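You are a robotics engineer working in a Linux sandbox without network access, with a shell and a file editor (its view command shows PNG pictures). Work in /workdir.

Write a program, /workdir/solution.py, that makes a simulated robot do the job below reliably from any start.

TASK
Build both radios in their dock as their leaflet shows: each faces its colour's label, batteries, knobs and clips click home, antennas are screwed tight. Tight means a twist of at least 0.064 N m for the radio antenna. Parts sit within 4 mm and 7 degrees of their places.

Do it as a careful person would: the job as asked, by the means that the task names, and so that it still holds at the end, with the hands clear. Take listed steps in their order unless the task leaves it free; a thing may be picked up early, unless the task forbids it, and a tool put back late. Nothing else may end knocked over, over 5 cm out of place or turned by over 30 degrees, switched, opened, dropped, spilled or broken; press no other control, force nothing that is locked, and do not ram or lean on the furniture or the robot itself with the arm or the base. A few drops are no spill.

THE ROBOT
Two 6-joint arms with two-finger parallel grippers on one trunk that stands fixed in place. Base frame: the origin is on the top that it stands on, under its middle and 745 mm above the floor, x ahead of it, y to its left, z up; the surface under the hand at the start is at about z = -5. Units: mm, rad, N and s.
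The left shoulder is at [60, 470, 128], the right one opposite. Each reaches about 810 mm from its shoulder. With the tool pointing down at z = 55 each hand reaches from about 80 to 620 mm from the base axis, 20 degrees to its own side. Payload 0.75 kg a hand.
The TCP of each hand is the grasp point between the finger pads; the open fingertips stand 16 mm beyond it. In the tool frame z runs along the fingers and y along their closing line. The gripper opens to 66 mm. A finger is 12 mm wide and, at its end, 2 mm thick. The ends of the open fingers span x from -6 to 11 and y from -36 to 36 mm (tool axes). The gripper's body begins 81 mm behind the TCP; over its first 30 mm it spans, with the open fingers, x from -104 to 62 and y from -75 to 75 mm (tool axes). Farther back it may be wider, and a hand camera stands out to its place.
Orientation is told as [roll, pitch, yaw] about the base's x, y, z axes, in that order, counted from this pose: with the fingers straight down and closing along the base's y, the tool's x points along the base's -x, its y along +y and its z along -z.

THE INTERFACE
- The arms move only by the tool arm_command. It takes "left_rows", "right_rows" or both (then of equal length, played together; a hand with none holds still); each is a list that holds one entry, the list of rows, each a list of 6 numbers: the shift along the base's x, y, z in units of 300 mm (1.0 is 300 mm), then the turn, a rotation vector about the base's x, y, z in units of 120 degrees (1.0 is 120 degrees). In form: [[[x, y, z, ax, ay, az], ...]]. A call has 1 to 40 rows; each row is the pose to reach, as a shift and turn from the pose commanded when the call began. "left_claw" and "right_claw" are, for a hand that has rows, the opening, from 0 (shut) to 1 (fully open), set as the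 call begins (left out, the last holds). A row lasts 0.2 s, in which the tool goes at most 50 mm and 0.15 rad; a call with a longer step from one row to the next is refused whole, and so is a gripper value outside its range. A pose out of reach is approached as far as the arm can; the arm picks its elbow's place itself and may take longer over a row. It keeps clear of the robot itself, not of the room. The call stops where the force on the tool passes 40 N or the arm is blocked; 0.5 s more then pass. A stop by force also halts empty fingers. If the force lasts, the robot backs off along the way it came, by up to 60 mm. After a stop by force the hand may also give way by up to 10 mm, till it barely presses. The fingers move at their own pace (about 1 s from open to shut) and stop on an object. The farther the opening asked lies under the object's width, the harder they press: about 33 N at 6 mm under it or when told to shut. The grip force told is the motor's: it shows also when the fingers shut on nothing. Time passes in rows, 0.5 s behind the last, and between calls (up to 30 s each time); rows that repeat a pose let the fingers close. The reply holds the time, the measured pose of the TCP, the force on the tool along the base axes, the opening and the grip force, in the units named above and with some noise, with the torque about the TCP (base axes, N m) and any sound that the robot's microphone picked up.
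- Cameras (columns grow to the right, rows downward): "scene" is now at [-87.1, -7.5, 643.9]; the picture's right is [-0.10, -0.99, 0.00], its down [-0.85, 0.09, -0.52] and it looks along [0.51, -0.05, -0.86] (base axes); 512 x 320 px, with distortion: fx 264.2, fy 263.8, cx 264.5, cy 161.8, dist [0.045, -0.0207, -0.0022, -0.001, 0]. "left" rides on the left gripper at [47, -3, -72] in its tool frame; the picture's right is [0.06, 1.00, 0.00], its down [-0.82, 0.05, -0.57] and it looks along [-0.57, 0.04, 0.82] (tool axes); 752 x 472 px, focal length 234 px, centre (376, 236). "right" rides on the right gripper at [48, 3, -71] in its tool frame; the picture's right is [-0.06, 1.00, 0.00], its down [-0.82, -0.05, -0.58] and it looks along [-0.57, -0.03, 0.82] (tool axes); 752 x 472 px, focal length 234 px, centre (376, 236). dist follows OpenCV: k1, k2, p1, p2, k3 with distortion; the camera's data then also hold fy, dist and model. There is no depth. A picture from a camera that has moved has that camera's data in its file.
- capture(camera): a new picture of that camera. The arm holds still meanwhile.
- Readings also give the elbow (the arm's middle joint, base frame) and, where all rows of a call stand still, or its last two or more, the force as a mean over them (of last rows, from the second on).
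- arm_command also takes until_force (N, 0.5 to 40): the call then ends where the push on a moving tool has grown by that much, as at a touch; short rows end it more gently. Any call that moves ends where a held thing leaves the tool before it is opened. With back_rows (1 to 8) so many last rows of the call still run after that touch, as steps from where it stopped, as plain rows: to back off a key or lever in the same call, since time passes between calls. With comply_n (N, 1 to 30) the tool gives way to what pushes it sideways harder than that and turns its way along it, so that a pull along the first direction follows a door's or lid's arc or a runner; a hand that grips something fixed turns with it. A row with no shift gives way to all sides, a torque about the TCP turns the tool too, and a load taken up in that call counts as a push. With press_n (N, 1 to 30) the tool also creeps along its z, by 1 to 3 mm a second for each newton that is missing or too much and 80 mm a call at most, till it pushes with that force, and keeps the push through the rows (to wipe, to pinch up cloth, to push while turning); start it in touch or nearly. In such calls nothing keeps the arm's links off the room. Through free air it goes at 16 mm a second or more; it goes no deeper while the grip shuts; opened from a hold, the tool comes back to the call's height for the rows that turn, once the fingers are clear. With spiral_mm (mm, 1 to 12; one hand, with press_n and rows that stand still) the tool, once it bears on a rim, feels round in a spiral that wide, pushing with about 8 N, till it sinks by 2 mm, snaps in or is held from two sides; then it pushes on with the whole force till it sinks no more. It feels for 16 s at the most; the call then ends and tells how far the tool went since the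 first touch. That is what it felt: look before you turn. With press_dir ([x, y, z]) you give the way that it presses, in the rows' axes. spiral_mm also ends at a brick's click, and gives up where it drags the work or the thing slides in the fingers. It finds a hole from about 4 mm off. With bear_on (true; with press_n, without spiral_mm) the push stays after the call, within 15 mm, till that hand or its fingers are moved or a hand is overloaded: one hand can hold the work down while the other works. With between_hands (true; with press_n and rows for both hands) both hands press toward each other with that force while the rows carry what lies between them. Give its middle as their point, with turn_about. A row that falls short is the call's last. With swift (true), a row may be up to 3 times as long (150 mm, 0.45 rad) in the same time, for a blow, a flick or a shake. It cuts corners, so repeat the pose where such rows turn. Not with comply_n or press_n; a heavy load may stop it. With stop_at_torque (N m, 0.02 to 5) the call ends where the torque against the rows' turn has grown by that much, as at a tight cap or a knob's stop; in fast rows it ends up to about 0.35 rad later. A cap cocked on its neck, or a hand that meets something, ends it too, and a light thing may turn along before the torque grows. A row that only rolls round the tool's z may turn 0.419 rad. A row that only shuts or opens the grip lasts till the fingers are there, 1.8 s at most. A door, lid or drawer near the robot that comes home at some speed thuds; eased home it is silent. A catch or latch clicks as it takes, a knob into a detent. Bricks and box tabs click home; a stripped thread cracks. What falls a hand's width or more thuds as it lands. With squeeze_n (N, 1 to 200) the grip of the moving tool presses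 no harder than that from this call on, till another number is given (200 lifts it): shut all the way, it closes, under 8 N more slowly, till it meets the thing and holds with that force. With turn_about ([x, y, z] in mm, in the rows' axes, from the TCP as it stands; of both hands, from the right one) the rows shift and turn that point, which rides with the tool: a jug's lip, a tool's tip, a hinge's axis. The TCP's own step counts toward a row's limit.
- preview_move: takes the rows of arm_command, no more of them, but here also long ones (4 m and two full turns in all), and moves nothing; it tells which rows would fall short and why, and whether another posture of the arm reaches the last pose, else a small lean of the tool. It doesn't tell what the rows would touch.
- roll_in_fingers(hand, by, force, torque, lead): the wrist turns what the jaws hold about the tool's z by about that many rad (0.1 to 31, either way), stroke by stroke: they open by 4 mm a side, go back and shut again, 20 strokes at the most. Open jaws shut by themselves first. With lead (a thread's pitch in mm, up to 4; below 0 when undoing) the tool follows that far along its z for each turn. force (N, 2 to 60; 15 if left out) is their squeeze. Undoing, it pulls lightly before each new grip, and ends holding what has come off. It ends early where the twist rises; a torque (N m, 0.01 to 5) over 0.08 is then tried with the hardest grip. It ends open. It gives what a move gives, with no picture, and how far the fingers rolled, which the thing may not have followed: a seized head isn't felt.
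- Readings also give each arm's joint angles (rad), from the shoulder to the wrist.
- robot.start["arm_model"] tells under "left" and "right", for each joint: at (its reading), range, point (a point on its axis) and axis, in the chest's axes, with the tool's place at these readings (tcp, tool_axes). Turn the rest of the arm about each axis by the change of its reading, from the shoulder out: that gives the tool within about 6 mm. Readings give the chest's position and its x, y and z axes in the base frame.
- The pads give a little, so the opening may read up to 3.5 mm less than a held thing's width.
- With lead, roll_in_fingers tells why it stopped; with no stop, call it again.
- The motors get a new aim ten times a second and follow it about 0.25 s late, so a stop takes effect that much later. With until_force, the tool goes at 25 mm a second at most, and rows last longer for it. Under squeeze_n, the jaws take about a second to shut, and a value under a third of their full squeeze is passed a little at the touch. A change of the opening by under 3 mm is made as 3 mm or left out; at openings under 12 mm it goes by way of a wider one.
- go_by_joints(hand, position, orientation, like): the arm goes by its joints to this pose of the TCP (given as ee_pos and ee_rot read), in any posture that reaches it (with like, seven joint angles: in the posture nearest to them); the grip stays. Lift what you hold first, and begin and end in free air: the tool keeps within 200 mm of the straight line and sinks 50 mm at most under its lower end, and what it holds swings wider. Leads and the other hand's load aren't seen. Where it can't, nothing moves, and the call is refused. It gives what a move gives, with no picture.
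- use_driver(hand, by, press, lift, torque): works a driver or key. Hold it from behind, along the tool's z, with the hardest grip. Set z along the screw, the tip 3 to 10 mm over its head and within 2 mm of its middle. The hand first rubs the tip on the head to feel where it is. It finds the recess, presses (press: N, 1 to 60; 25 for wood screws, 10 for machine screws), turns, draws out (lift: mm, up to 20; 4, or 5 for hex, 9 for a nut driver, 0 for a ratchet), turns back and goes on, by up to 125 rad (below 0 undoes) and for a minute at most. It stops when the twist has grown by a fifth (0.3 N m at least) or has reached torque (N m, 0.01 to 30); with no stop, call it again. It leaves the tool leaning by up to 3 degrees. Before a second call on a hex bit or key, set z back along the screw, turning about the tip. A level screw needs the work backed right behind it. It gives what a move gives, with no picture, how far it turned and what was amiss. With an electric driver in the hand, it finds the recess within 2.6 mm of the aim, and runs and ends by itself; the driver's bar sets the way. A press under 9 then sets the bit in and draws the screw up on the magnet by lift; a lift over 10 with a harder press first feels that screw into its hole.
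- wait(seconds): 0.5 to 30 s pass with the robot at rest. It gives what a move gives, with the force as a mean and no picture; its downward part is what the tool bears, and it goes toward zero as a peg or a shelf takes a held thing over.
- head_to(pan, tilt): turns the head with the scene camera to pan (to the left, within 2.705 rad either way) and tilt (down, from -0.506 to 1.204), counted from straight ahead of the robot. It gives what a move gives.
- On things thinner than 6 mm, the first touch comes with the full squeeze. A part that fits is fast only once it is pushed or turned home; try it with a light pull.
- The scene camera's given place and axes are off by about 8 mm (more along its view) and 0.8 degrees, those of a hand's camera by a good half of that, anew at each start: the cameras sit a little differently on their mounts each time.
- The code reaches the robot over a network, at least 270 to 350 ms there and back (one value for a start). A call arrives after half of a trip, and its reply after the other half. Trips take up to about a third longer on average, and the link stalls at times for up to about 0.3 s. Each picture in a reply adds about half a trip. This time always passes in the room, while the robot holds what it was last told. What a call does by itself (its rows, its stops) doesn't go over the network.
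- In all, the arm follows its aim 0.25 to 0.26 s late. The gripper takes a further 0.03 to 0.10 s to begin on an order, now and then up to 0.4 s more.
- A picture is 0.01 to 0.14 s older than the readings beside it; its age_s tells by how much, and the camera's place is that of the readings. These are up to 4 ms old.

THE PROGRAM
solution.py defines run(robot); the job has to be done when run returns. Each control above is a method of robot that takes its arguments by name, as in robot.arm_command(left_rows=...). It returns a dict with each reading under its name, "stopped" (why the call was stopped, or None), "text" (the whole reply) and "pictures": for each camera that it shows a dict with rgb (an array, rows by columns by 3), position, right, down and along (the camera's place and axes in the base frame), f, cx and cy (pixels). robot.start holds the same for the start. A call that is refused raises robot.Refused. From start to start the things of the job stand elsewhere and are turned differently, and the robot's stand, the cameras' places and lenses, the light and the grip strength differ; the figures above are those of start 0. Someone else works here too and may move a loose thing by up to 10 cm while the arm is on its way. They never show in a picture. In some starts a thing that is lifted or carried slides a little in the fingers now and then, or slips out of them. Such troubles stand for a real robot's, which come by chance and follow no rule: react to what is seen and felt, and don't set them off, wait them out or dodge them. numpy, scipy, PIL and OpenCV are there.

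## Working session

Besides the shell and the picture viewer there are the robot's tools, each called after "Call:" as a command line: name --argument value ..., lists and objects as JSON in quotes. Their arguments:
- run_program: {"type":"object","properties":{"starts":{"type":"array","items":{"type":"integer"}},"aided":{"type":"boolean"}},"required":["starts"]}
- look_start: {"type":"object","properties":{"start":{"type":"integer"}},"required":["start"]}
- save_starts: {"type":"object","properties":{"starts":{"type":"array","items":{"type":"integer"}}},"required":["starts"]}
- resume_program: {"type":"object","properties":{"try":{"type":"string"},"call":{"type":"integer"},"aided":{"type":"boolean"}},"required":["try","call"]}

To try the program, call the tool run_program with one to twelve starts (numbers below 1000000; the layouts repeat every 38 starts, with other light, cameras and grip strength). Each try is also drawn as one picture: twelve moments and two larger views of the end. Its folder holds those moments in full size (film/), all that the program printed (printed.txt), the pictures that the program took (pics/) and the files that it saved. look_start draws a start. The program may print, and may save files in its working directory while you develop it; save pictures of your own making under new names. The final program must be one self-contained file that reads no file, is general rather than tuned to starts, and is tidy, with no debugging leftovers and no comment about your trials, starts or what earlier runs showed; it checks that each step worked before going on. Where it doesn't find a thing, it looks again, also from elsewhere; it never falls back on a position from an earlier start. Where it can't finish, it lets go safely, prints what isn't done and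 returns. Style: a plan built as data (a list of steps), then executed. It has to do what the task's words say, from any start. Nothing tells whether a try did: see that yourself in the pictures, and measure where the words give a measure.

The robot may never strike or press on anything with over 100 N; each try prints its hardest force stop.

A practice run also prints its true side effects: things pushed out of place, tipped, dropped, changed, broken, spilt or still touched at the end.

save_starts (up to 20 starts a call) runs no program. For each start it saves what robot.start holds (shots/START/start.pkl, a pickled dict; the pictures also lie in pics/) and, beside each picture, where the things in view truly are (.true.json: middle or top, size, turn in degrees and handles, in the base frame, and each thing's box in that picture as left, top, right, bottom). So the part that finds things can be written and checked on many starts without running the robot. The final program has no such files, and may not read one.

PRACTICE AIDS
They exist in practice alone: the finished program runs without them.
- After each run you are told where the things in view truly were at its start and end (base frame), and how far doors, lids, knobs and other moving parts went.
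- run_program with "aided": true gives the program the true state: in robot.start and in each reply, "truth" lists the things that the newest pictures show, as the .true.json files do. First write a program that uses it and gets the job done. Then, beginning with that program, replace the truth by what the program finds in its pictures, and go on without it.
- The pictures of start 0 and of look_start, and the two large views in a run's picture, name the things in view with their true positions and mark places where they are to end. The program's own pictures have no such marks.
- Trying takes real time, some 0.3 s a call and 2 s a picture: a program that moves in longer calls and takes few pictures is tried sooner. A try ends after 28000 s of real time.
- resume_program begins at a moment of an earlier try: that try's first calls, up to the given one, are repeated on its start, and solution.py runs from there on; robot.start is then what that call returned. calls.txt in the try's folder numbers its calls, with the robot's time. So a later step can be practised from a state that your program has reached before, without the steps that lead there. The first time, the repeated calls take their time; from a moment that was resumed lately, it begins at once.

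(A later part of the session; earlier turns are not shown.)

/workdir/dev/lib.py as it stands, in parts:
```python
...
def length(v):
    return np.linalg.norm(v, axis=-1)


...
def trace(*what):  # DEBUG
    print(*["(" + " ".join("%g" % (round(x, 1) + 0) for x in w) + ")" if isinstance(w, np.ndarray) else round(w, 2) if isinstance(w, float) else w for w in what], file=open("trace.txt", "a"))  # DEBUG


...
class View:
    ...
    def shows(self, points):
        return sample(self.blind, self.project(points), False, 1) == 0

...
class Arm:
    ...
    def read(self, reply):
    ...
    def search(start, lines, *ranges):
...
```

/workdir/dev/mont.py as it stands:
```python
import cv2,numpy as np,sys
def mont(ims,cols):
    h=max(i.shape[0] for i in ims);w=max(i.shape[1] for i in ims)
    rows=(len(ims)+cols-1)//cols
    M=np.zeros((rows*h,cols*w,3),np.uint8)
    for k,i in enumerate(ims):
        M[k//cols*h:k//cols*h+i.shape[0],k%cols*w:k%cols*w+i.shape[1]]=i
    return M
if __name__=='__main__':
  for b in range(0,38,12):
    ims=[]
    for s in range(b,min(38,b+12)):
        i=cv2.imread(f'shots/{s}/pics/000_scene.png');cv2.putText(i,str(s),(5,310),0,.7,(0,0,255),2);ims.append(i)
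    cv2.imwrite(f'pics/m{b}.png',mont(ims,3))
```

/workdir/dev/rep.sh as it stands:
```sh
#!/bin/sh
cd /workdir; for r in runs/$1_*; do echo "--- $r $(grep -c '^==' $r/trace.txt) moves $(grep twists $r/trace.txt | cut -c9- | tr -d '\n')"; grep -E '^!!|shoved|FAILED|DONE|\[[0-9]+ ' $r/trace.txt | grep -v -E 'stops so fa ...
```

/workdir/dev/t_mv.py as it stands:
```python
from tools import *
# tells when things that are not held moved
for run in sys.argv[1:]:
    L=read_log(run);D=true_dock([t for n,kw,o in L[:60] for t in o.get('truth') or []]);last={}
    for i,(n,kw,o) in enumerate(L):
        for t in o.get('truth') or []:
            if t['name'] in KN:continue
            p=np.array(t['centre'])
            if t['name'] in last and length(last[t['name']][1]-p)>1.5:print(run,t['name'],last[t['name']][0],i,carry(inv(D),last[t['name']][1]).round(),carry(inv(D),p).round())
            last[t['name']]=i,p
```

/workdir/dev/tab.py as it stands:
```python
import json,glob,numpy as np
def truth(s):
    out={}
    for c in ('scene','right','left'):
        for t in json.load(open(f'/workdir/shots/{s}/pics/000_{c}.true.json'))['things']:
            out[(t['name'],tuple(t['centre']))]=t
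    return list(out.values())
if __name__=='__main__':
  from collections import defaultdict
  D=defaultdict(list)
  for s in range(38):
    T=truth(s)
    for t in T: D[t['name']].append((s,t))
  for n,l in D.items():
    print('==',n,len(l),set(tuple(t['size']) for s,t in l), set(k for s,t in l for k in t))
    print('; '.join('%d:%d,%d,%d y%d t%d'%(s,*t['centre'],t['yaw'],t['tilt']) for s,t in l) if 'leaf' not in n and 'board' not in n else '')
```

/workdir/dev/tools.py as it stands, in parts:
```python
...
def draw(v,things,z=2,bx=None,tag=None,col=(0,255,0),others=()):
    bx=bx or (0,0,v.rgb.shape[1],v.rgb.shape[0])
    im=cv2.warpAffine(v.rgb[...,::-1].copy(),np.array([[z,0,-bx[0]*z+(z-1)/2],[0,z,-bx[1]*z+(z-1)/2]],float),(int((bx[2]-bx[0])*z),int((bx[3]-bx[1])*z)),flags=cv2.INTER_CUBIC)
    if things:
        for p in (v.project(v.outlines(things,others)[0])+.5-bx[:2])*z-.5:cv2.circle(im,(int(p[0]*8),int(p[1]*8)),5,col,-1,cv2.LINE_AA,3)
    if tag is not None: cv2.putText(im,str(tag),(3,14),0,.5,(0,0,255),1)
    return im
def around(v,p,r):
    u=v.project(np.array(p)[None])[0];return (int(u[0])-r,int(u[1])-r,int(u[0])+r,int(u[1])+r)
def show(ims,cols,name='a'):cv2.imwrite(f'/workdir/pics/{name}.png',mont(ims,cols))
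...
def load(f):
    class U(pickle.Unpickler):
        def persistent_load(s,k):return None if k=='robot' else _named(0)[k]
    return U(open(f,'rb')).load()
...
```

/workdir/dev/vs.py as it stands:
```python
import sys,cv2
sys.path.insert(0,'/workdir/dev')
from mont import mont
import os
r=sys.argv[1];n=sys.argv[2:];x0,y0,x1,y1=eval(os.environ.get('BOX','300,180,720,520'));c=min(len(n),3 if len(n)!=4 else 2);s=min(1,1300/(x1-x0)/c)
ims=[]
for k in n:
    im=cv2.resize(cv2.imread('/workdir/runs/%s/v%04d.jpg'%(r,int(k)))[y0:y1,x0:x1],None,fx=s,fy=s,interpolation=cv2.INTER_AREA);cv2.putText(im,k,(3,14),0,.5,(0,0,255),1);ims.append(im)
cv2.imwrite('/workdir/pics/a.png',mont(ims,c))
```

```bash
cd /workdir; N=12 sh dev/rep.sh 033 2>&1 | cut -c1-200
```

```text
--- runs/033_start13 16 moves 
  shoved (84.6 30.8 0) (80.5 31.4 -0.9) (-4.3 3.2 2.2) 0.0
  [231 arm_command] stopped in row 3 (left hand): the force on the tool passed its limit at 40 N (the readings
  [240 arm_command] stopped in row 2 (left hand): the force on the tool passed its limit at 58 N (the readings
!! the grey knob is not where it was
  [272 arm_command] stopped in row 3 (left hand): the force on the tool passed its limit at 42 N (the readings
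  [280 arm_command] stopped in row 3 (left hand): the force on the tool passed its limit at 42 N (the readings
  [290 arm_command] stopped in row 2 (left hand): the force on the tool passed its limit at 51 N (the readings
!! the grey knob is not where it was
!! the part is not in the fingers
FAILED 4 the part is not in the fingers
--- runs/033_start16 26 moves  (6.4 -0.8 4.5) (16.8 17.5 14.4) (13.1 11.3 9.4)
  shoved (-55 0 0) (-50.8 -1.7 1.2) (5.5 -8.3 -0.6) 0.0
!! the grey knob did not click home
!! the red knob is not where it was
  shoved (28.2 10.3 0) (27.2 7.6 -0.6) (-5.3 2.7 0.5) 0.0
DONE
--- runs/033_start17 21 moves  (7.3 12 5) (14.1 14 19.9) (10.7 13.8 20.9)
!! row 1 steps farther than a row can; nothing moved
  shoved (-42.1 -35.4 0) (-39.7 -33.2 0.7) (0.9 -7.8 6.6) 0.0
DONE
--- runs/033_start18 12 moves 
!! no grey knob was found
!! no grey knob was found
!! no grey knob was found
!! no grey knob was found
!! no grey knob was found
!! no grey knob was found
!! no grey knob was found
!! row 1 steps farther than a row can; nothing moved
FAILED 5 row 1 steps farther than a row can; nothing moved
--- runs/033_start21 23 moves  (7.4 17.7 16.7)
!! the red knob lies the other way round
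!! the part is not in the fingers
!! the antenna is not where it was
!! no antenna was found
!! no antenna was found
!! no antenna was found
!! no antenna was found
!! no antenna was found
!! no antenna was found
FAILED 11 no antenna was found
--- runs/033_start22 30 moves  (16.7 19.1 21.7) (12.3 15.2 15.9)
!! the blue body does not sit in the dock
!! the blue body is not where it was
  [190 arm_command] stopped in row 4 (left hand): the held thing left the tool; the commanded pose is now the 
  [261 arm_command] stopped in row 6 (right hand): the held thing left the tool; the commanded pose is now the
!! the red knob lies the other way round
  [469 arm_command] stopped in row 30 (left hand): the held thing left the tool; the commanded pose is now the
DONE
--- runs/033_start26 31 moves  (16.3 13.8 18) (13.2 20.6 18.7)
!! the red knob is not where it was
  shoved (28.2 10.3 0) (16.4 3.9 -0.8) (-11.2 10.1 4.3) 25.3
  [426 arm_command] stopped in row 3 (left hand): the force on the tool passed its limit at 40 N (the readings
  shoved (84.6 -30.8 0) (81.4 -31.4 -1.9) (-2.5 3.6 -0.6) 23.4
  [621 arm_command] heard: thud
!! the part is not in the fingers
!! the antenna is not where it was
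!! row 1 steps farther than a row can; nothing moved
DONE
--- runs/033_start29 23 moves 
  shoved (-51.7 -18.8 0) (-50.4 -16.9 2) (-0.3 -9.2 2.7) 0.0
!! the grey knob is not where it was
!! the grey knob lies the other way round
  shoved (5.2 -29.5 0) (2.6 -27.7 3.3) (6.8 4.8 1.5) 30.0
!! no clip was found
!! no clip was found
!! no clip was found
!! no clip was found
!! no clip was found
!! no clip was found
!! the clip is not where it was
!! no clip was found
--- runs/033_start36 28 moves  (12 13.9 14) (13 15 17.4)
!! the grey knob lies the other way round
  shoved (-5.2 29.5 0) (-3.8 31 0.4) (-0.9 4.9 -3.1) 0.0
!! the fingers did not get to the clip
!! the fingers did not get to the clip
  shoved (-9.6 54.2 0) (-9 53.7 1) (-3 -3.2 -1.8) 0.6
DONE
```

```bash
cd /workdir && sed -n '/state4.pkl/,$p' runs/033_start13/trace.txt | cut -c1-170 | head -60; grep "found\|rejected" runs/033_start13/trace.txt | head -14 | cut -c1-120
```

```text
saved state4.pkl at call 201
  found grey knob (-331 153.1 -2.6) 0.84/0.74 tilt 94 hole 0.01 err 325.4
== grey knob -1 left 16.66 (-242.1 193.9 -3.3) (-0.4 -0.9 0.1) lean [13, 13] (0, 0, 0) SHOVE
  #210 grey knob 0.64 true (-8.9 90.7 6.8) err (-317.2 72.3 -10.1) tilt 90/86
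  confirm 0.72 32.61 0.0
  shoved (84.6 30.8 0) (80.5 31.4 -0.9) (-4.3 3.2 2.2) 0.0
  found grey knob (-287.3 168.1 -4.9) 0.71/0.67 tilt 89 hole -0.15 err 287.3
== grey knob -1 left 9.54 (-200 1 7.3) (0 -1 0) lean [1, 0] (14.8, 20.8, 5.0) 
  #227 grey knob 0.70 true (-22.9 74.6 7.4) err (-274 87.8 -12.4) tilt 90/89
  confirm 0.82 36.0 -0.11
  [231 arm_command] stopped in row 3 (left hand): the force on the tool passed its limit at 40 N (the readings are from after the stop); the commanded pose is now the mea
! the left arm was stopped in row 3 (left hand): the force on the tool passed its limit at 40 N (the readings are from after the stop); the commanded pose is now the meas
!! the left arm was stopped in row 3 (left hand): the force on the tool passed its limit at 40 N (the readings are from after the stop); the commanded pose is now the mea
== grey knob -1 left 11.67 (-200 1 7.3) (0 -1 0) lean [1, 0] (14.8, 26.8, 2.0) 
  #236 grey knob 0.65 true (-22.8 74.6 7.4) err (-273.9 88.2 -12.4) tilt 90/89
  confirm 0.59 36.62 -0.07
  [240 arm_command] stopped in row 2 (left hand): the force on the tool passed its limit at 58 N (the readings are from after the stop); the commanded pose is now the mea
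! the left arm was stopped in row 2 (left hand): the force on the tool passed its limit at 58 N (the readings are from after the stop); the commanded pose is now the meas
!! the left arm was stopped in row 2 (left hand): the force on the tool passed its limit at 58 N (the readings are from after the stop); the commanded pose is now the mea
== grey knob -1 left 7.31 (-200 1 7.3) (0 -1 0) lean [1, 0] (14.8, 26.8, 2.0) 
  #245 grey knob 0.63 true (-22.8 74.5 7.4) err (-273.9 88 -12.4) tilt 90/89
  confirm 0.53 36.64 -0.06
! the grey knob is not where it was
!! the grey knob is not where it was
  found grey knob (-278.6 171.3 -4.2) 0.80/0.69 tilt 91 hole -0.03 err 280.0
     rejected grey knob (-252.1 112.6 7) 0.73/0.63 tilt 91 hole 0.03 err 240.3
     rejected grey knob (-249.9 113.8 8.8) 0.71/0.65 tilt 87 hole 0.02 err 238.3
     rejected grey knob (-373.3 118.9 -4.6) 0.65/0.78 tilt 90 hole 0.00 err 361.6
     rejected grey knob (-272.3 70.8 7.6) 0.61/0.70 tilt 86 hole -0.05 err 258.7
     rejected grey knob (-281.9 55.9 6.4) 0.60/0.63 tilt 90 hole -0.04 err 269.2
  found grey knob (-282.9 174.5 -5.5) 0.76/0.71 tilt 91 hole 0.03 err 285.1
     rejected grey knob (-282.5 174.5 -5.3) 0.75/0.69 tilt 89 hole 0.01 err 284.8
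== grey knob -1 left 9.3 (-200 1 7.3) (0 -1 0) lean [1, 0] (14.8, 26.8, 3.5) 
  #265 grey knob 0.76 true (-4.6 86.9 7.3) err (-268.7 93.6 -13) tilt 90/89
  confirm 0.74 35.63 -0.09
trim 4 (-0.7 0.7 -1.4) (0.5 -0.2 -0.4)
  [272 arm_command] stopped in row 3 (left hand): the force on the tool passed its limit at 42 N (the readings are from after the stop); the commanded pose is now the mea
! the left arm was stopped in row 3 (left hand): the force on the tool passed its limit at 42 N (the readings are from after the stop); the commanded pose is now the meas
!! the left arm was stopped in row 3 (left hand): the force on the tool passed its limit at 42 N (the readings are from after the stop); the commanded pose is now the mea
== grey knob -1 left 7.8 (-200 1 7.3) (0 -1 0) lean [1, 0] (14.8, 20.8, 5.0) 
  #277 grey knob 0.70 true (-4.5 86.8 7.3) err (-268.9 93.6 -13) tilt 90/89
  confirm 0.68 35.3 -0.04
  [280 arm_command] stopped in row 3 (left hand): the force on the tool passed its limit at 42 N (the readings are from after the stop); the commanded pose is now the mea
! the left arm was stopped in row 3 (left hand): the force on the tool passed its limit at 42 N (the readings are from after the stop); the commanded pose is now the meas
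!! the left arm was stopped in row 3 (left hand): the force on the tool passed its limit at 42 N (the readings are from after the stop); the commanded pose is now the mea
== grey knob -1 left 7.94 (-200 1 7.3) (0 -1 0) lean [1, 0] (14.8, 20.8, 5.0) 
  #285 grey knob 0.72 true (-4.4 86.6 7.2) err (-268.8 93.6 -13) tilt 90/89
  confirm 0.57 35.38 -0.03
  [290 arm_command] stopped in row 2 (left hand): the force on the tool passed its limit at 51 N (the readings are from after the stop); the commanded pose is now the mea
! the left arm was stopped in row 2 (left hand): the force on the tool passed its limit at 51 N (the readings are from after the stop); the commanded pose is now the meas
!! the left arm was stopped in row 2 (left hand): the force on the tool passed its limit at 51 N (the readings are from after the stop); the commanded pose is now the mea
== grey knob -1 left 8.4 (-234.5 -4.5 7.3) (0.9 -0.5 0) lean [1, 0] (22, 34, 4.0) 
  #295 grey knob 0.66 true (-4.2 86.3 7.2) err (-268.4 93.6 -13) tilt 90/89
  confirm 0.45 35.1 0.04
! the grey knob is not where it was
!! the grey knob is not where it was
  found grey knob (-277.8 180.9 -3.8) 0.78/0.84 tilt 93 hole -0.01 err 282.5
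     rejected grey knob (-250.6 109.5 9.5) 0.77/0.67 tilt 4 hole -0.52 err 238.4
     rejected grey knob (-230.8 153.3 1.7) 0.63/0.69 tilt 5 hole -0.86 err 228.7
  found grey knob (-274 176.6 -1) 0.77/0.75 tilt 90 hole 0.01 err 277.3
  found yellow body (-139 99.3 58.9) 0.71/0.96 tilt 0 err 0.6
  found blue body (193.9 -48.7 59.8) 0.65/0.89 tilt 0 err 1.7
  found red knob (306.2 -132.3 -1.3) 0.71/0.98 tilt 91 hole -0.02 err 1.5
  found red knob (-254.6 113.7 7.7) 0.70/0.87 tilt 7 hole -0.66 err 0.8
  found battery (-155.3 -11.8 8.4) 0.88/0.99 tilt 90 err 1.2
  found clip (274.9 14.7 3.9) 0.82/0.98 tilt 72 err 0.5
  found antenna (345.1 69.2 42.2) 0.77/0.93 tilt 1 err 0.9
  found clip (-309.2 139.8 -1.6) 0.74/0.94 tilt 62 err 1.7
  found antenna (-346.4 69.9 39.4) 0.72/0.86 tilt 1 err 3.3
     rejected battery (40.2 93.8 9.3) 0.66/0.86 tilt 91 err 1.8
     rejected battery (-155.1 -11.6 7.6) 0.78/0.98 tilt 90 err 0.6
  found battery (40.2 93.9 9.1) 0.66/0.85 tilt 90 err 1.6
  found grey knob (-11 82.2 6.9) 0.71/0.84 tilt 88 hole 0.05 err 0.8
     rejected grey knob (-170.6 13.5 12.4) 0.69/0.58 tilt 4 hole -0.71 err 174.3
```

```bash
cd /workdir && grep -B7 "! row 1" runs/033_start17/trace.txt runs/033_start26/trace.txt -h | cut -c1-170; echo; grep "grey" runs/033_start18/trace.txt | cut -c1-120 | head -20
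```

```text
  #56 yellow body 0.89 moved (0 0 0 0 0 -0.1) true (-49.4 1 47.5) err (-0.5 -0.7 0.8) tilt 0/0
  entered (-0.3 0.2 -9.6) (-1.8 -3.7 -2.8)
  lowered (0.1 -0.2 0.4 0.2 0.1 -0.5) (3.5 10.7 7.3)
  #62 yellow body 0.92 true (-50.7 0.3 19.5) err (-0.1 0 0.5) tilt 0/1
cpu 53.44
saved state1.pkl at call 62
== blue body 1 right 2.86 (175.2 -69.8 -1.1) (0 0 1) lean [43, 52] (56, 66.0, 1.0) 
! row 1 steps farther than a row can; nothing moved
!! row 1 steps farther than a row can; nothing moved
--
  #653 antenna 0.95 moved (0.4 -0.1 -1 0 0.1 -0.1) true (-259 12.9 47) err (-0.3 -0.5 2.5) tilt 90/89
  parked (0.7 -0.3 1.5 0.2 -0.1 0) (-0.9 1.3 17.3)
== antenna 1 right 6.95 (100 -90 0) (0 0 1) lean [38, 52] (15, 27, 1.5) 
  #664 antenna 0.96 true (-260.7 10.8 6.3) err (-0.8 0.3 0.9) tilt 90/90
  confirm 0.9 88.46 
trim 5 (0 1 0.4) (0.6 -0.1 0.4)
  gripped 13.4 (-0.4 0 -0.5 0 -0.3 0)
! row 1 steps farther than a row can; nothing moved
  #681 antenna 0.87 moved (0.2 -0.1 0.3 0 -0.3 0) true (-261.8 10.1 35.1) err (-1.1 0.2 0.1) tilt 90/89
trim 4 (0.6 -0.7 -0.6) (0.3 -0.9 0.1)
  parked (0.9 1.2 -0.2 -0.2 0 -0.3) (-0.3 -5.9 2.2)
!! row 1 steps farther than a row can; nothing moved

  found grey knob (255 -91.4 7.5) 0.80/0.90 tilt 93 hole -0.02 err 1.5
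     rejected grey knob (-268.8 -104 0.9) 0.67/0.87 tilt 57 hole -0.23 err 175.6
     rejected grey knob (92.5 133.1 2) 0.64/0.49 tilt 89 hole 0.00 err 277.4
     rejected grey knob (-419.2 6.6 -2.7) 0.63/0.70 tilt 87 hole -0.07 err 160.1
     rejected grey knob (149.4 155.2 -2) 0.61/0.71 tilt 90 hole 0.04 err 268.3
     rejected grey knob (259.2 -102.5 -1.3) 0.69/0.81 tilt 86 hole -0.04 err 14.4
     rejected grey knob (252.3 -97.9 0.4) 0.66/0.77 tilt 55 hole -0.28 err 10.0
     rejected grey knob (91 139.9 1.9) 0.65/0.63 tilt 91 hole -0.02 err 283.7
     rejected grey knob (-418.6 6.3 -2.5) 0.64/0.78 tilt 94 hole -0.01 err 159.6
     rejected grey knob (-162.6 86.8 8) 0.74/0.72 tilt 89 hole 0.11 err 111.8
     rejected grey knob (-170 92.3 7.4) 0.64/0.64 tilt 94 hole -0.05 err 105.5
  found grey knob (255.3 -91.1 8.2) 0.81/0.95 tilt 90 hole -0.22 err 1.9
== grey knob -1 right 2.93 (252.8 -59.4 7.3) (-0.3 -1 0) lean [0, 0] (14.8, 26.8, 1.5) 
  #229 grey knob 0.80 true (249.8 -81.8 6.5) err (-0.7 -0.1 1.7) tilt 90/90
  #236 grey knob 0.99 moved (0.2 -0.1 0 0 0.7 0) true (252.7 -60.1 40.3) err (-0.4 0.2 1.4) tilt 90/89
== grey knob -1 right 5.14 (200 -90 -0.4) (0 0 1) lean [30, 60] (14.8, 26.8, 1.5) 
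  #244 grey knob 1.00 true (251.7 -59.9 7.5) err (0.4 0 -0.2) tilt 90/90
  #255 grey knob 0.75 moved (-0.2 0 -0.1 0 0.3 0) true (200.4 -90.1 32.5) err (0.5 1 -0.2) tilt 1/1
== grey knob -1 right 1.56 last (0 0 1) lean [0, 0] (14.8, 26.8, 0.0) 
  #262 grey knob 0.93 true (200.7 -93.2 -0.5) err (-0.5 0 0.2) tilt 0/0
```

```bash
cd /workdir && cat > dev/t_g.py <<'E'
from tools import *
ims=[]
for run,k,p in (('033_start13',4,(-331,153,-3)),('033_start13',4,(120,150,0)),('033_start18',0,(-274,69,10))):
    b,st=load(f'/workdir/runs/{run}/state0.pkl');p=np.array(p,float)
    V=[v for v in sorted(b.views,key=lambda v:length(v.eye-p)) if v.shows(p)][:6]
    ims+=[draw(v,[],3,around(v,p,35),'%.0f'%length(v.eye-p)) for v in V]
show(ims,6)
E
cd dev && python t_g.py && cp ../pics/a.png ../pics/b.png && python vs.py 033_start13 210 227
```

```text
(no output)
```

View /workdir/pics/b.png

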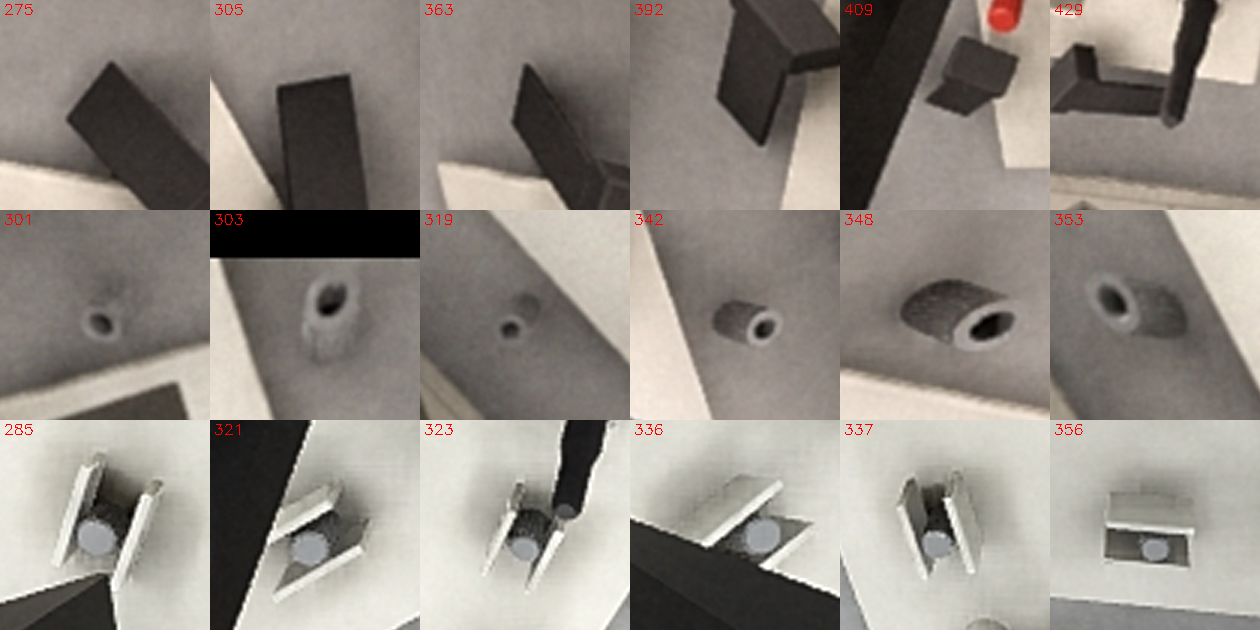

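View /workdir/pics/a.png

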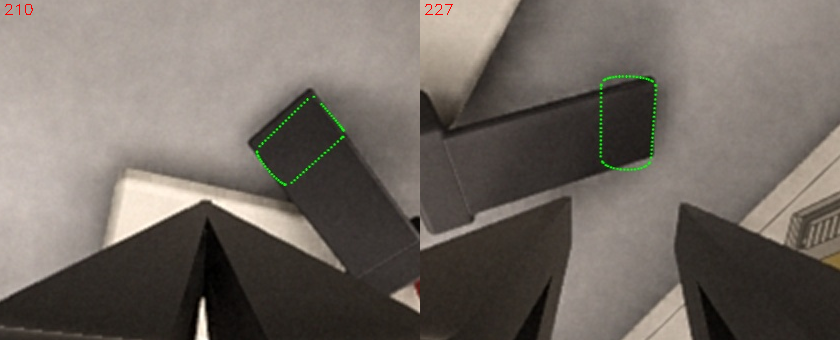

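```bash
cd /workdir && cat dev/t_det.py; ls -la /tmp/*.pkl | head -30; ls runs/*/state0.pkl; du -sh runs; sed -n '/state9.pkl/,$p' runs/033_start29/trace.txt | cut -c1-150 | head -24;  sed -n '/state11.pkl/,$p' runs/033_start21/trace.txt | cut -c1-150 | head -40
```

```text
from tools import *
import os
def judge(p):
    T=[t for t in b.truth if KN.get(t['name']) is p.kind];t=min(T,key=lambda t:length(carry(inv(b.D),t['centre'])-p.middle));P=true_pose(t,b.D)
    e=length(carry(inv(b.D),t['centre'])-p.middle);a=np.degrees(np.arccos(abs(P[:3,2]@p.pose[:3,2])*.99999)) if p.kind.round else length(change(P,p.pose)[3:])/DEG
    return '%s %s'%(p.kind.name[:2],'/'.join('%d'%(100*s) for s in np.atleast_1d(p.score)))+(' !e%.0f a%.0f'%(e,a) if e>2.5 or a>7 else '')
G=[]
lib.debug_guess=lambda b,p,ok:G.append(p)
for run in RUNS[int(sys.argv[1])::2] if len(sys.argv[1])==1 else sys.argv[1:]:
    b=cached(run);b.needed=[s.kind for s in PLAN];t0=time.time();G.clear()
    if os.environ.get('TL'):b.scenery[-2:]=[Thing(LEAFLET,true_pose(t,b.D)) for t in b.truth if 'leaf' in t['name']]
    b.detect(TABLE_AREA)
    rest=sorted([p for p in G if p not in b.parts],key=lambda p:-np.atleast_1d(p.score)[0])[:int(os.environ.get('N',2))]
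    print(run[9:],'|'.join(judge(p) for p in b.parts),'MISSING'*bool(b.missing()),*[k.name[:2] for k in b.missing()],'REJ','|'.join(judge(p) for p in rest),'%ds'%(time.time()-t0),flush=True)
    pickle.dump([(p.kind.name,p.pose,[b.views.index(v) for v in p.views]) for p in b.parts],open('/tmp/parts_%s.pkl'%run,'wb'))
-rw-r--r-- 1 agent agent  25646200 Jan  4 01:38 /tmp/bench_012_start0.pkl
-rw-r--r-- 1 agent agent  25645905 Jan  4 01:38 /tmp/bench_012_start5.pkl
-rw-r--r-- 1 agent agent  25645779 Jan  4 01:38 /tmp/bench_021_start4.pkl
-rw-r--r-- 1 agent agent  25646166 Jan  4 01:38 /tmp/bench_024_start13.pkl
-rw-r--r-- 1 agent agent  25645920 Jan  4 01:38 /tmp/bench_024_start14.pkl
-rw-r--r-- 1 agent agent  25645895 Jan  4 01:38 /tmp/bench_024_start15.pkl
-rw-r--r-- 1 agent agent  25646173 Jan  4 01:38 /tmp/bench_024_start17.pkl
-rw-r--r-- 1 agent agent  25646173 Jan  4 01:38 /tmp/bench_024_start20.pkl
-rw-r--r-- 1 agent agent  25645892 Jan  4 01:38 /tmp/bench_024_start26.pkl
-rw-r--r-- 1 agent agent  25645897 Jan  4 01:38 /tmp/bench_024_start3.pkl
-rw-r--r-- 1 agent agent  25646156 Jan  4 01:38 /tmp/bench_024_start34.pkl
-rw-r--r-- 1 agent agent  25646214 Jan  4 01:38 /tmp/bench_024_start37.pkl
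-rw-r--r-- 1 agent agent  25646163 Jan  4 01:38 /tmp/bench_024_start7.pkl
-rw-r--r-- 1 agent agent  61526901 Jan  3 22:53 /tmp/cal2.pkl
-rw-r--r-- 1 agent agent  61523254 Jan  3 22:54 /tmp/cal22.pkl
-rw-r--r-- 1 agent agent  61526063 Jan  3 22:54 /tmp/cal4.pkl
-rw-r--r-- 1 agent agent  70701686 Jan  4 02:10 /tmp/cases_025_start2.pkl
-rw-r--r-- 1 agent agent 118709204 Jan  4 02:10 /tmp/cases_025_start5.pkl
-rw-r--r-- 1 agent agent   8096366 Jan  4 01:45 /tmp/gd.pkl
-rw-r--r-- 1 agent agent      3251 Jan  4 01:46 /tmp/grey_012_start0.pkl
-rw-r--r-- 1 agent agent      2857 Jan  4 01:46 /tmp/grey_012_start5.pkl
-rw-r--r-- 1 agent agent      2666 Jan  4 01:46 /tmp/grey_021_start4.pkl
-rw-r--r-- 1 agent agent      3253 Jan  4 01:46 /tmp/grey_024_start13.pkl
-rw-r--r-- 1 agent agent      3058 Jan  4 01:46 /tmp/grey_024_start14.pkl
-rw-r--r-- 1 agent agent      2863 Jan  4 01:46 /tmp/grey_024_start15.pkl
-rw-r--r-- 1 agent agent      3643 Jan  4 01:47 /tmp/grey_024_start17.pkl
-rw-r--r-- 1 agent agent      3639 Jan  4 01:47 /tmp/grey_024_start20.pkl
-rw-r--r-- 1 agent agent      2863 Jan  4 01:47 /tmp/grey_024_start26.pkl
-rw-r--r-- 1 agent agent      3247 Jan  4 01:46 /tmp/grey_024_start3.pkl
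-rw-r--r-- 1 agent agent      2664 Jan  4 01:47 /tmp/grey_024_start34.pkl
runs/033_start13/state0.pkl
runs/033_start16/state0.pkl
runs/033_start17/state0.pkl
runs/033_start18/state0.pkl
runs/033_start21/state0.pkl
runs/033_start22/state0.pkl
runs/033_start26/state0.pkl
runs/033_start29/state0.pkl
runs/033_start36/state0.pkl
15G	runs
saved state9.pkl at call 460
== clip 1 right 48.82 (363.9 -57.4 -6.7) (-0.1 0.9 0.3) lean [28, 28] (30, 42, 0) SHOVE
  #463 clip 1.00 true (357.5 -28.5 -7.1) err (0.8 0.6 0.3) tilt 72/72
  confirm 0.87 86.42 
  shoved (5.2 -29.5 0) (2.6 -27.7 3.3) (6.8 4.8 1.5) 30.0
!! no clip was found
!! no clip was found
!! no clip was found
!! no clip was found
!! no clip was found
!! no clip was found
  found clip (359.3 -19.9 12.8) 0.66/0.69 tilt 89 err 9.3
  found clip (359.2 -19.2 11.1) 0.68/0.76 tilt 91 err 7.6
== clip 1 right 46.65 (350.2 -23.4 11.6) (0.1 1 0) lean [41, 41] (0, 0, 0) SHOVE
  #1367 clip 0.42 true (355.4 -52.7 4) err (0.1 -0.2 7.6) tilt 72/91
  confirm 0.47 50.53 
! the clip is not where it was
!! the clip is not where it was
     rejected clip (360.9 -19.3 6.8) 0.64/0.65 tilt 75 err 3.7
!! no clip was found
FAILED 9 no clip was found
peak MB 577 cpu 319.67
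saved state11.pkl at call 502
== antenna 1 right 1.11 last (0 0 1) lean [1, 1] (15, 27, 0.0) 
  #505 antenna 0.87 true (345.3 70.4 0) err (0.3 0.1 -0.7) tilt 0/1
  confirm 0.94 47.48 
  gripped 13.7 (0.2 0 -1.3 0 0 0)
  #512 antenna 0.88 moved (0.1 -0.1 -0.4 0.3 -0.4 0) true (33.6 -10.4 164) err (-0.9 -1.4 -1.2) tilt 1/1
  #512 blue body 0.73 true (50.2 -0.4 20.5) err (-0.7 -0.3 -0.5) tilt 0/1
  #514 antenna 0.90 moved (0 0 0.2 0 0 0) true (31.6 -8.7 145) err (-0.8 -1.1 -1.4) tilt 1/1
  #514 blue body 0.73 true (50 -0.3 20.5) err (-0.7 0.1 -0.4) tilt 0/1
  entered (2.3 -0.6 -3) (4.2 9 4.9)
  entered (1.9 -0.5 -3) (1 1.4 6.2)
  lowered (1.3 -0.6 5.8 0.5 0.2 0.2) (-4.1 -6.6 4.7)
! the part is not in the fingers
!! the part is not in the fingers
== antenna 1 right 1.75 last (0 0 1) lean [1, 1] (15, 27, 0.0) 
  #532 antenna 0.15 true (-4.7 2.6 7) err (37.5 -12.1 123.2) tilt 90/1
  confirm 0.06 55.69 
! the antenna is not where it was
!! the antenna is not where it was
  on dock 420 0.17
!! no antenna was found
!! no antenna was found
!! no antenna was found
!! no antenna was found
!! no antenna was found
!! no antenna was found
FAILED 11 no antenna was found
peak MB 480 cpu 194.14
```

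```bash
cd /workdir && cat > dev/t_ins.py <<'E'
import sys,glob,re
kind=sys.argv[1]
for f in sorted(sum([glob.glob('/workdir/runs/%s_*/trace.txt'%r) for r in sys.argv[2:]],[])):
    for blk in open(f).read().split('\n== ')[1:]:
        h=blk.split('\n')[0]
        if re.match(kind,h) and 'last' in h and 'entered' in blk:
            o=[]
            for l in blk.split('\n')[1:]:
                v=re.search(r'\(([^)]*)\)',l)
                if 'entered' in l:o.append('e('+v.group(1)+')')
                elif 'lowered' in l:o.append('L('+' '.join(v.group(1).split()[:3])+')')
                elif l.startswith('!!'):o.append(l[:30]);break
                elif 'pressed' in l:o.append('p'+'/'.join(l.split()[1:3])+':'+v.group(1).split()[2])
                elif 'moved' in l and not o:err=re.search(r'err \(([^)]*)\)',l);err=err and err.group(1)
            print(f.split('/')[3].replace('_start',':'),'err[%s]'%err,*(o if len(o)<9 else o[:3]+['..%d..'%len(o)]+o[-5:]))
E
python dev/t_ins.py antenna 029 030 033; python dev/t_ins.py '(grey|red)' 033
```

```text
029:0 err[0 -1 0.4] e(-0.5 -0.7 7.2) e(-1.7 0 2.5) L(-1.6 0 2.5)
029:0 err[0.6 -1.2 0.7] e(0.9 0.8 7.7) e(1.5 1.2 7.2) e(0.5 0.8 3.1) L(0.2 0.4 3)
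029:2 err[1 -0.1 -0.9] e(-0.6 0.2 2.1) L(-0.7 0.3 1.9)
029:2 err[-0.1 0 -1.2] e(0.1 -0.2 3.5) L(-0.6 0 1.4)
029:3 err[0.7 1.8 -0.7] e(-0.8 -0.4 4.6) L(-1.2 -0.4 1.5)
029:3 err[0.1 0.1 0] e(0 -0.1 3.4) L(0.1 -0.2 3.2)
029:4 err[0.4 -0.6 -0.1] e(2.5 0.5 7.4) e(2.8 0.7 7.3) e(0.9 1.5 4.4) L(0 0.7 2.3)
029:4 err[-0.2 -0.5 -0.3] e(0.1 -0.3 2.7) L(-0.6 0.1 2.3)
029:6 err[-1.2 -0.3 -3.9] e(1.1 0.1 2.3) L(0.8 -0.2 -0.8)
029:6 err[-0.5 -0.5 -1] e(-1.4 0.3 1.8) L(-1.3 0.2 1.8)
029:7 err[0.4 -0.6 -0.6] e(0.1 -0.3 4.3) L(0.1 -0.7 3)
029:7 err[-0.7 -0.7 -0.9] e(0.6 -0.5 4) L(-0.1 -0.3 2.9)
029:8 err[0.7 0 -0.9] e(-0.2 1 6.1) e(0.2 1 2.1) L(-0.5 1 1.6)
029:8 err[0.1 0.1 0.2] e(0.8 1.4 7.1) e(-0.4 1.4 7.2) e(0 -0.3 4.7) L(-1.5 -0.5 2)
030:13 err[0.4 2 -0.3] e(-1.4 -0.6 7.2) e(-1.1 0.5 1.9) L(-1 0.6 1.9)
030:13 err[0 -1 -0.9] e(0.2 -0.3 2.3) L(-1 -0.3 1.6)
030:15 err[0.8 -1 -0.8] e(0 -0.6 2.7) L(0.1 -0.4 2.5)
030:15 err[-0.2 -0.8 -2.7] e(-0.4 -0.8 2.1) L(-0.6 -0.4 0.9)
030:20 err[0.8 -0.5 -0.5] e(0.7 0.2 5.4) L(-0.2 0 3.3)
030:20 err[-0.3 -0.6 0] e(-0.2 0.6 2.8) L(-0.7 0.5 2.7)
030:34 err[-0.2 -0.4 -2.3] e(-0.3 -0.1 4.1) L(-1 1.1 1.8)
030:34 err[-0.8 -0.1 -0.1] e(2.3 -0.1 7.7) e(1 -0.3 7.7) e(-2.6 -0.2 7.8) ..9.. e(-2.6 -0.3 7.7) e(-3.7 -0.1 7.8) e(-1.4 0.1 7.5) e(-0.5 0.2 3) L(-0.6 0.6 2.9)
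033:16 err[1.3 0 0.3] e(0.1 0 -3.6) L(-0.5 1.3 2.8)
033:16 err[-0.1 -0.4 0.8] e(0.8 -0.6 -2) e(0.8 -0.9 -5.3) L(0.8 -0.9 3.5)
033:17 err[0.5 0.7 -0.2] e(-0.3 0 -6.1) L(-1.2 0.6 2.5)
033:17 err[-0.7 -0.2 0.5] e(-0.1 0.1 -5.9) L(-0.4 0 2.9)
033:21 err[0.8 -2.2 -0.6] e(-1.2 0 -6) L(-0.5 -0.6 2.7)
033:21 err[-0.8 -1.1 -1.4] e(2.3 -0.6 -3) e(1.9 -0.5 -3) L(1.3 -0.6 5.8) !! the part is not in the fing
033:22 err[0.6 -0.8 -1.1] e(-0.2 -0.5 -3.3) L(-0.3 -0.5 5.7)
033:22 err[-1.3 -0.7 0.3] e(0.6 -1.2 -3.9) L(0.9 -0.8 2.1)
033:26 err[-0.3 -0.4 -0.7] e(-0.3 -0.1 -6.5) L(-0.8 -0.1 2.1)
033:26 err[-1.4 0 -1.1] e(-0.8 2.1 -3.1) L(-0.8 1.7 5.8) !! the part is not in the fing
033:26 err[0.7 -1 -0.2] e(0 0.6 -6.3) L(-0.3 0.5 2.7)
033:36 err[-0.1 -0.5 -1.2] e(-1 0.3 -7.4) L(-0.6 0.3 1.5)
033:36 err[-0.6 -0.8 -0.4] e(-0.6 1.6 -0.4) e(0 0.5 -5.7) L(-1.1 -0.1 2.9)
033:16 err[0.9 0.5 0.4] e(0.6 0.1 -7.4) L(0.7 0.2 0.7) p12/0:0.6 ..9.. p28/0:-4.4 p30/0:-4.3 p32/0:-4.4 p34/0:-4.3 !! the grey knob did not click
033:16 err[-0.1 -0.5 1.6] e(0.7 0.4 -6) L(1 0.4 1.8) p12/0:1.8 p20/1:0
033:16 err[0.5 0.1 -0.3] e(0.9 0.3 -7.1) L(0.5 0.2 0.9) p12/0:0.7 p20/0:0.4 p28/1:-3.9
033:16 err[0.5 -0.3 -0.1] e(0.6 1.8 0.5) e(1.5 0.5 -1.5) e(2.2 0.9 -6.2) L(1.3 0.4 1.6) p12/0:1.6 p20/0:1.5 p28/1:-0.3
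033:16 err[-0.5 -0.1 0.1] e(0 -0.6 -6.4) L(0.2 -0.6 1.3) p12/0:1.1 p20/1:-0.2
033:17 err[0.9 0.1 0.5] e(-1 -1.3 -0.2) e(1.6 0.8 -6.8) L(1.7 0.7 1.1) p12/0:0.8 p20/1:-0.2
033:17 err[0.3 -1 -0.1] e(0.4 -0.1 -7.2) L(0.4 0 -0.2)
033:17 err[0.1 0.8 2.7] e(0.5 0 -4.8) L(0.3 -0.2 2.7) p12/0:2.6 p20/1:1.2
033:17 err[0.1 -0.6 0.8] e(-0.6 0.5 -6.6) L(-0.6 0.4 1.4) p12/0:1.3 p20/1:0.2
033:18 err[-0.2 -0.5 -0.7] e(0.4 0.3 -2) e(0.6 0.8 -7.3) L(1.2 0.3 0.6) p12/0:0.3 p20/1:-0.9 !! no grey knob was found
033:21 err[-0.2 -1.5 -0.2] e(1.1 0.2 -6.9) L(1.1 0.1 1.1) p12/0:0.8 p20/1:-0.1
033:21 err[-0.1 -1.5 -0.4] e(-0.3 -0.7 -7.3) L(-0.2 -0.5 0.9) p12/1:-0.4
033:21 err[0.8 -1.2 -2.4] e(0.8 0 -3.5) L(0.3 -0.1 0.8) p12/0:-0.2 p20/0:-0.6 p28/1:-2.8
033:21 err[0.4 -0.6 -1.2] e(0.1 -0.1 -7.3) L(0.1 -0.2 0.6) p12/0:0.4 p20/1:-0.5
033:22 err[0.3 -0.7 -0.7] e(1.5 0.5 -7.5) L(1.4 0.4 0.6) p12/0:0.4 p20/0:0.3 p28/1:-6.1
033:22 err[0.4 -0.6 -0.8] e(0.6 0.1 -6.6) L(0.6 0.1 1.1) p12/0:0.7 p20/1:-0.1
033:22 err[-0.5 -0.9 1.2] e(-0.1 -0.4 -4.5) L(-0.3 -0.6 3.4) p12/0:2.6 p20/0:2.2 p28/0:0.8 p30/0:0.6 p32/1:0.5
033:22 err[-0.2 -1 -0.4] e(-0.5 0.5 -3.8) L(-0.4 0.2 1.4) p12/0:1.2 p20/1:0.1
033:26 err[0.7 -0.5 -0.1] e(0.4 -0.1 -7.5) L(0.5 -0.1 0.4) p12/0:0.2 p20/1:-0.8
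033:26 err[-1.4 -0.5 -0.9] e(-0.8 -0.1 -7.8) L(-0.7 0 0.1) p12/0:-0.2 p20/1:-0.8
033:26 err[-0.6 -0.5 1] e(1.6 0.2 -3.2) L(1.5 0.1 2.3) p12/0:1.6 p20/1:0.6
033:26 err[0 -0.8 -0.2] e(-0.6 -0.5 -6.3) L(-0.3 -0.5 0.6) p12/0:0.4 p20/1:-0.7
033:29 err[1.1 -1 -1.7] e(1.1 -0.4 -5) L(1.2 -0.3 0) p12/0:-0.1 p20/0:-0.1 p28/1:-3.5
033:29 err[-0.3 -0.1 0.1] e(-1 0.1 -6.3) L(-1 0.3 1.6) p12/0:1.3 p20/1:0
033:29 err[0.4 -0.5 -1.5] e(0.2 -0.1 -4.7) L(0.2 -0.1 0.2) p12/0:0.1 p20/1:-0.9
033:29 err[0.4 -0.9 1] e(-0.4 -0.1 -5.7) L(-0.2 -0.1 1.7) p12/0:1.6 p20/1:0.7
033:36 err[-1 -0.8 -1.2] e(0.9 -0.6 -5) L(0.7 -1.1 0.4) p12/0:0.2 p20/1:-0.9
033:36 err[-0.9 0.3 -0.3] e(0.3 -0.1 -7.4) L(0.1 0 0.5) p12/0:0.3 p20/1:-1
033:36 err[0.9 -0.7 0.5] e(2.5 1.9 0.4) e(1.8 1.2 -0.8) e(2.4 1.1 -2.6) e(2.5 1.2 -6.5) L(2 -0.7 1.9) p12/0:1.5 p20/0:0.8 p28/1:0
033:36 err[-0.5 -0.3 -0.2] e(0.5 0.1 -4.2) L(0.4 0.3 0) p12/0:0.2 p20/1:-0.7
```

```bash
cd /workdir && python dev/t_ins.py '(clip)' 033 030 | sed -E 's/e\([^)]*\) //g' | cut -c1-110; python dev/t_ins.py '(blue|yellow|batt)' 033 | grep -o 'L([^)]*)' | tr '\n' ' '; grep -h -B4 "err (-1.2 -0.3 -3.9)\|err (-0.2 -0.8 -2.7)" runs/029_start6/trace.txt runs/030_start15/trace.txt | grep antenna | cut -c1-140; for s in 17 26; do grep -i -B3 "refus\|farther" runs/033_start$s/calls.txt | cut -c1-200; done
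```

```text
030:13 err[-0.2 0.8 -0.7] L(0.2 0.3 1.1) p12/0:1 p20/1:0
030:13 err[-0.1 0.3 -0.1] L(0.5 -0.2 1.2) p12/0:1.2 p20/1:0.1
030:15 err[0 0.3 -0.9] L(-0.3 0.4 1.7) p12/0:1.3 p20/1:0.3
030:15 err[0.3 0.3 -0.9] L(-0.4 -1.3 1.4) p12/0:1.1 p20/0:0.8 p28/1:-0.3
030:20 err[0.2 0 -0.2] L(0.6 -0.6 1.4) p12/0:0.9 p20/1:0.2
030:20 err[0 0.2 -0.2] L(0.5 -0.6 1.8) p12/0:1.4 p20/0:1.3 p28/1:0.3
030:29 err[0.4 -0.6 0.3] L(1.1 0.2 2) p12/0:1.9 p20/0:1.8 p28/1:1
030:34 err[-0.2 0 -0.7] L(0.9 0.3 1.4) p12/0:1.1 p20/0:1.1 p28/1:0.2
030:34 err[-0.5 0.2 -0.7] L(0.3 -0.1 0.9) p12/0:0.7 p20/0:0.6 p28/1:-0.4
033:16 err[0.2 -0.2 0.5] L(-0.5 0.5 1) p12/0:1 p20/1:0.1
033:16 err[0.7 0.1 0] L(-0.6 -0.4 1.3) p12/0:0.8 p20/0:0.5 p28/1:-0.3
033:17 err[0.4 0.9 0.3] L(0.5 1.1 1.1) p12/0:0.4 p20/1:-0.2
033:17 err[-0.4 -0.5 1.5] L(-0.2 -0.3 1.8) p12/0:1.6 p20/0:1.6 p28/1:0.3
033:21 err[-0.2 -0.8 -0.4] L(2.2 -0.3 0.9) p12/0:0.2 p20/0:-0.1 p28/1:-0.1
033:21 err[0 -0.3 -0.3] L(0.8 0.3 1.4) p12/0:1.2 p20/0:1.1 p28/1:0.1
033:22 err[0.3 0 -0.8] L(0.2 0.4 1.5) p12/0:0.9 p20/0:0.7 p28/1:-0.4
033:22 err[0.5 -0.4 -0.5] L(0 0.5 1.3) p12/0:0.8 p20/1:-0.3
033:26 err[0.2 0.2 0.3] L(-0.1 0.2 1.7) p12/0:1.5 p20/0:1.4 p28/1:0.3
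033:26 err[-0.3 0 -0.1] L(-1.4 0 1.4) p12/0:1.3 p20/0:1.2 p28/1:0
033:29 err[0.3 -0.8 0.5] L(1.1 0.7 2.1) p12/0:1.9 p20/1:1.2
033:36 err[-0.1 -0.2 0.2] L(-1.3 -0.5 1.4) p12/0:1.2 p20/1:0.2
033:36 err[0.1 -0.5 0.5] L(-0.4 0.4 1.4) p12/1:0.8
L(-1.3 -0.3 4.1) L(0.9 0.6 1.1) L(-0.9 -0.7 7.1) L(1.5 0.1 12.1) L(0.2 -0.5 1) L(0.3 -0.4 0.6) L(-0.5 -0.3 10.3) L(1.4 0.9 5.9) L(0.1 -0.2 0.4) L(0.2 -1.2 1.3) L(-1.3 1.6 11.3) L(2.1 0.2 12.7) L(-1.1 -0.3 1.5) L(0 -0.4 0.5) L(-0.6 0.7 9.4) L(1.4 0.7 6.4) L(-0.8 0.7 0.5) L(0.8 -0.5 1) L(0 1.6 1.9) L(0.6 1.4 13.3) L(-0.3 0.5 2.6) L(4.8 3.3 -2.6) L(-1.3 0.9 1.4) L(-0.7 1.5 12.8) L(2.4 -0.5 26.9) L(-0.3 -0.1 0.7) L(0.6 -0.9 0.7) L(-0.7 0.6 12) L(1.2 0.5 13.3) L(-0.2 -0.9 0.4) L(-0.4 -0.9 0.8) L(-1.3 -0.1 11.6) L(0.4 0.2 10.7) L(1 0.1 0.5) L(0.4 0.5 1) L(-2.1 -0.2 10.4) L(1.8 1.1 7.3)   #518 antenna 0.84 moved (-0.1 -0.3 -0.4 -0.3 -0.6 0) true (-67.1 -9.1 164) err (-0.5 0.4 -0.5) tilt 1/1
  #520 antenna 0.83 moved (0.3 0 3.7 0 -2.1 0) true (-64.6 -9 146) err (-1.2 -0.3 -3.9) tilt 1/1
  #724 antenna 0.85 moved (0.1 0.1 0 -0.7 0.3 0) true (31.7 -7.1 167) err (-0.4 -1.3 -2.7) tilt 2/2
  #726 antenna 0.86 moved (0 0 0.2 0 -0.2 0) true (30 -10.6 140) err (-0.2 -0.8 -2.7) tilt 1/1
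```

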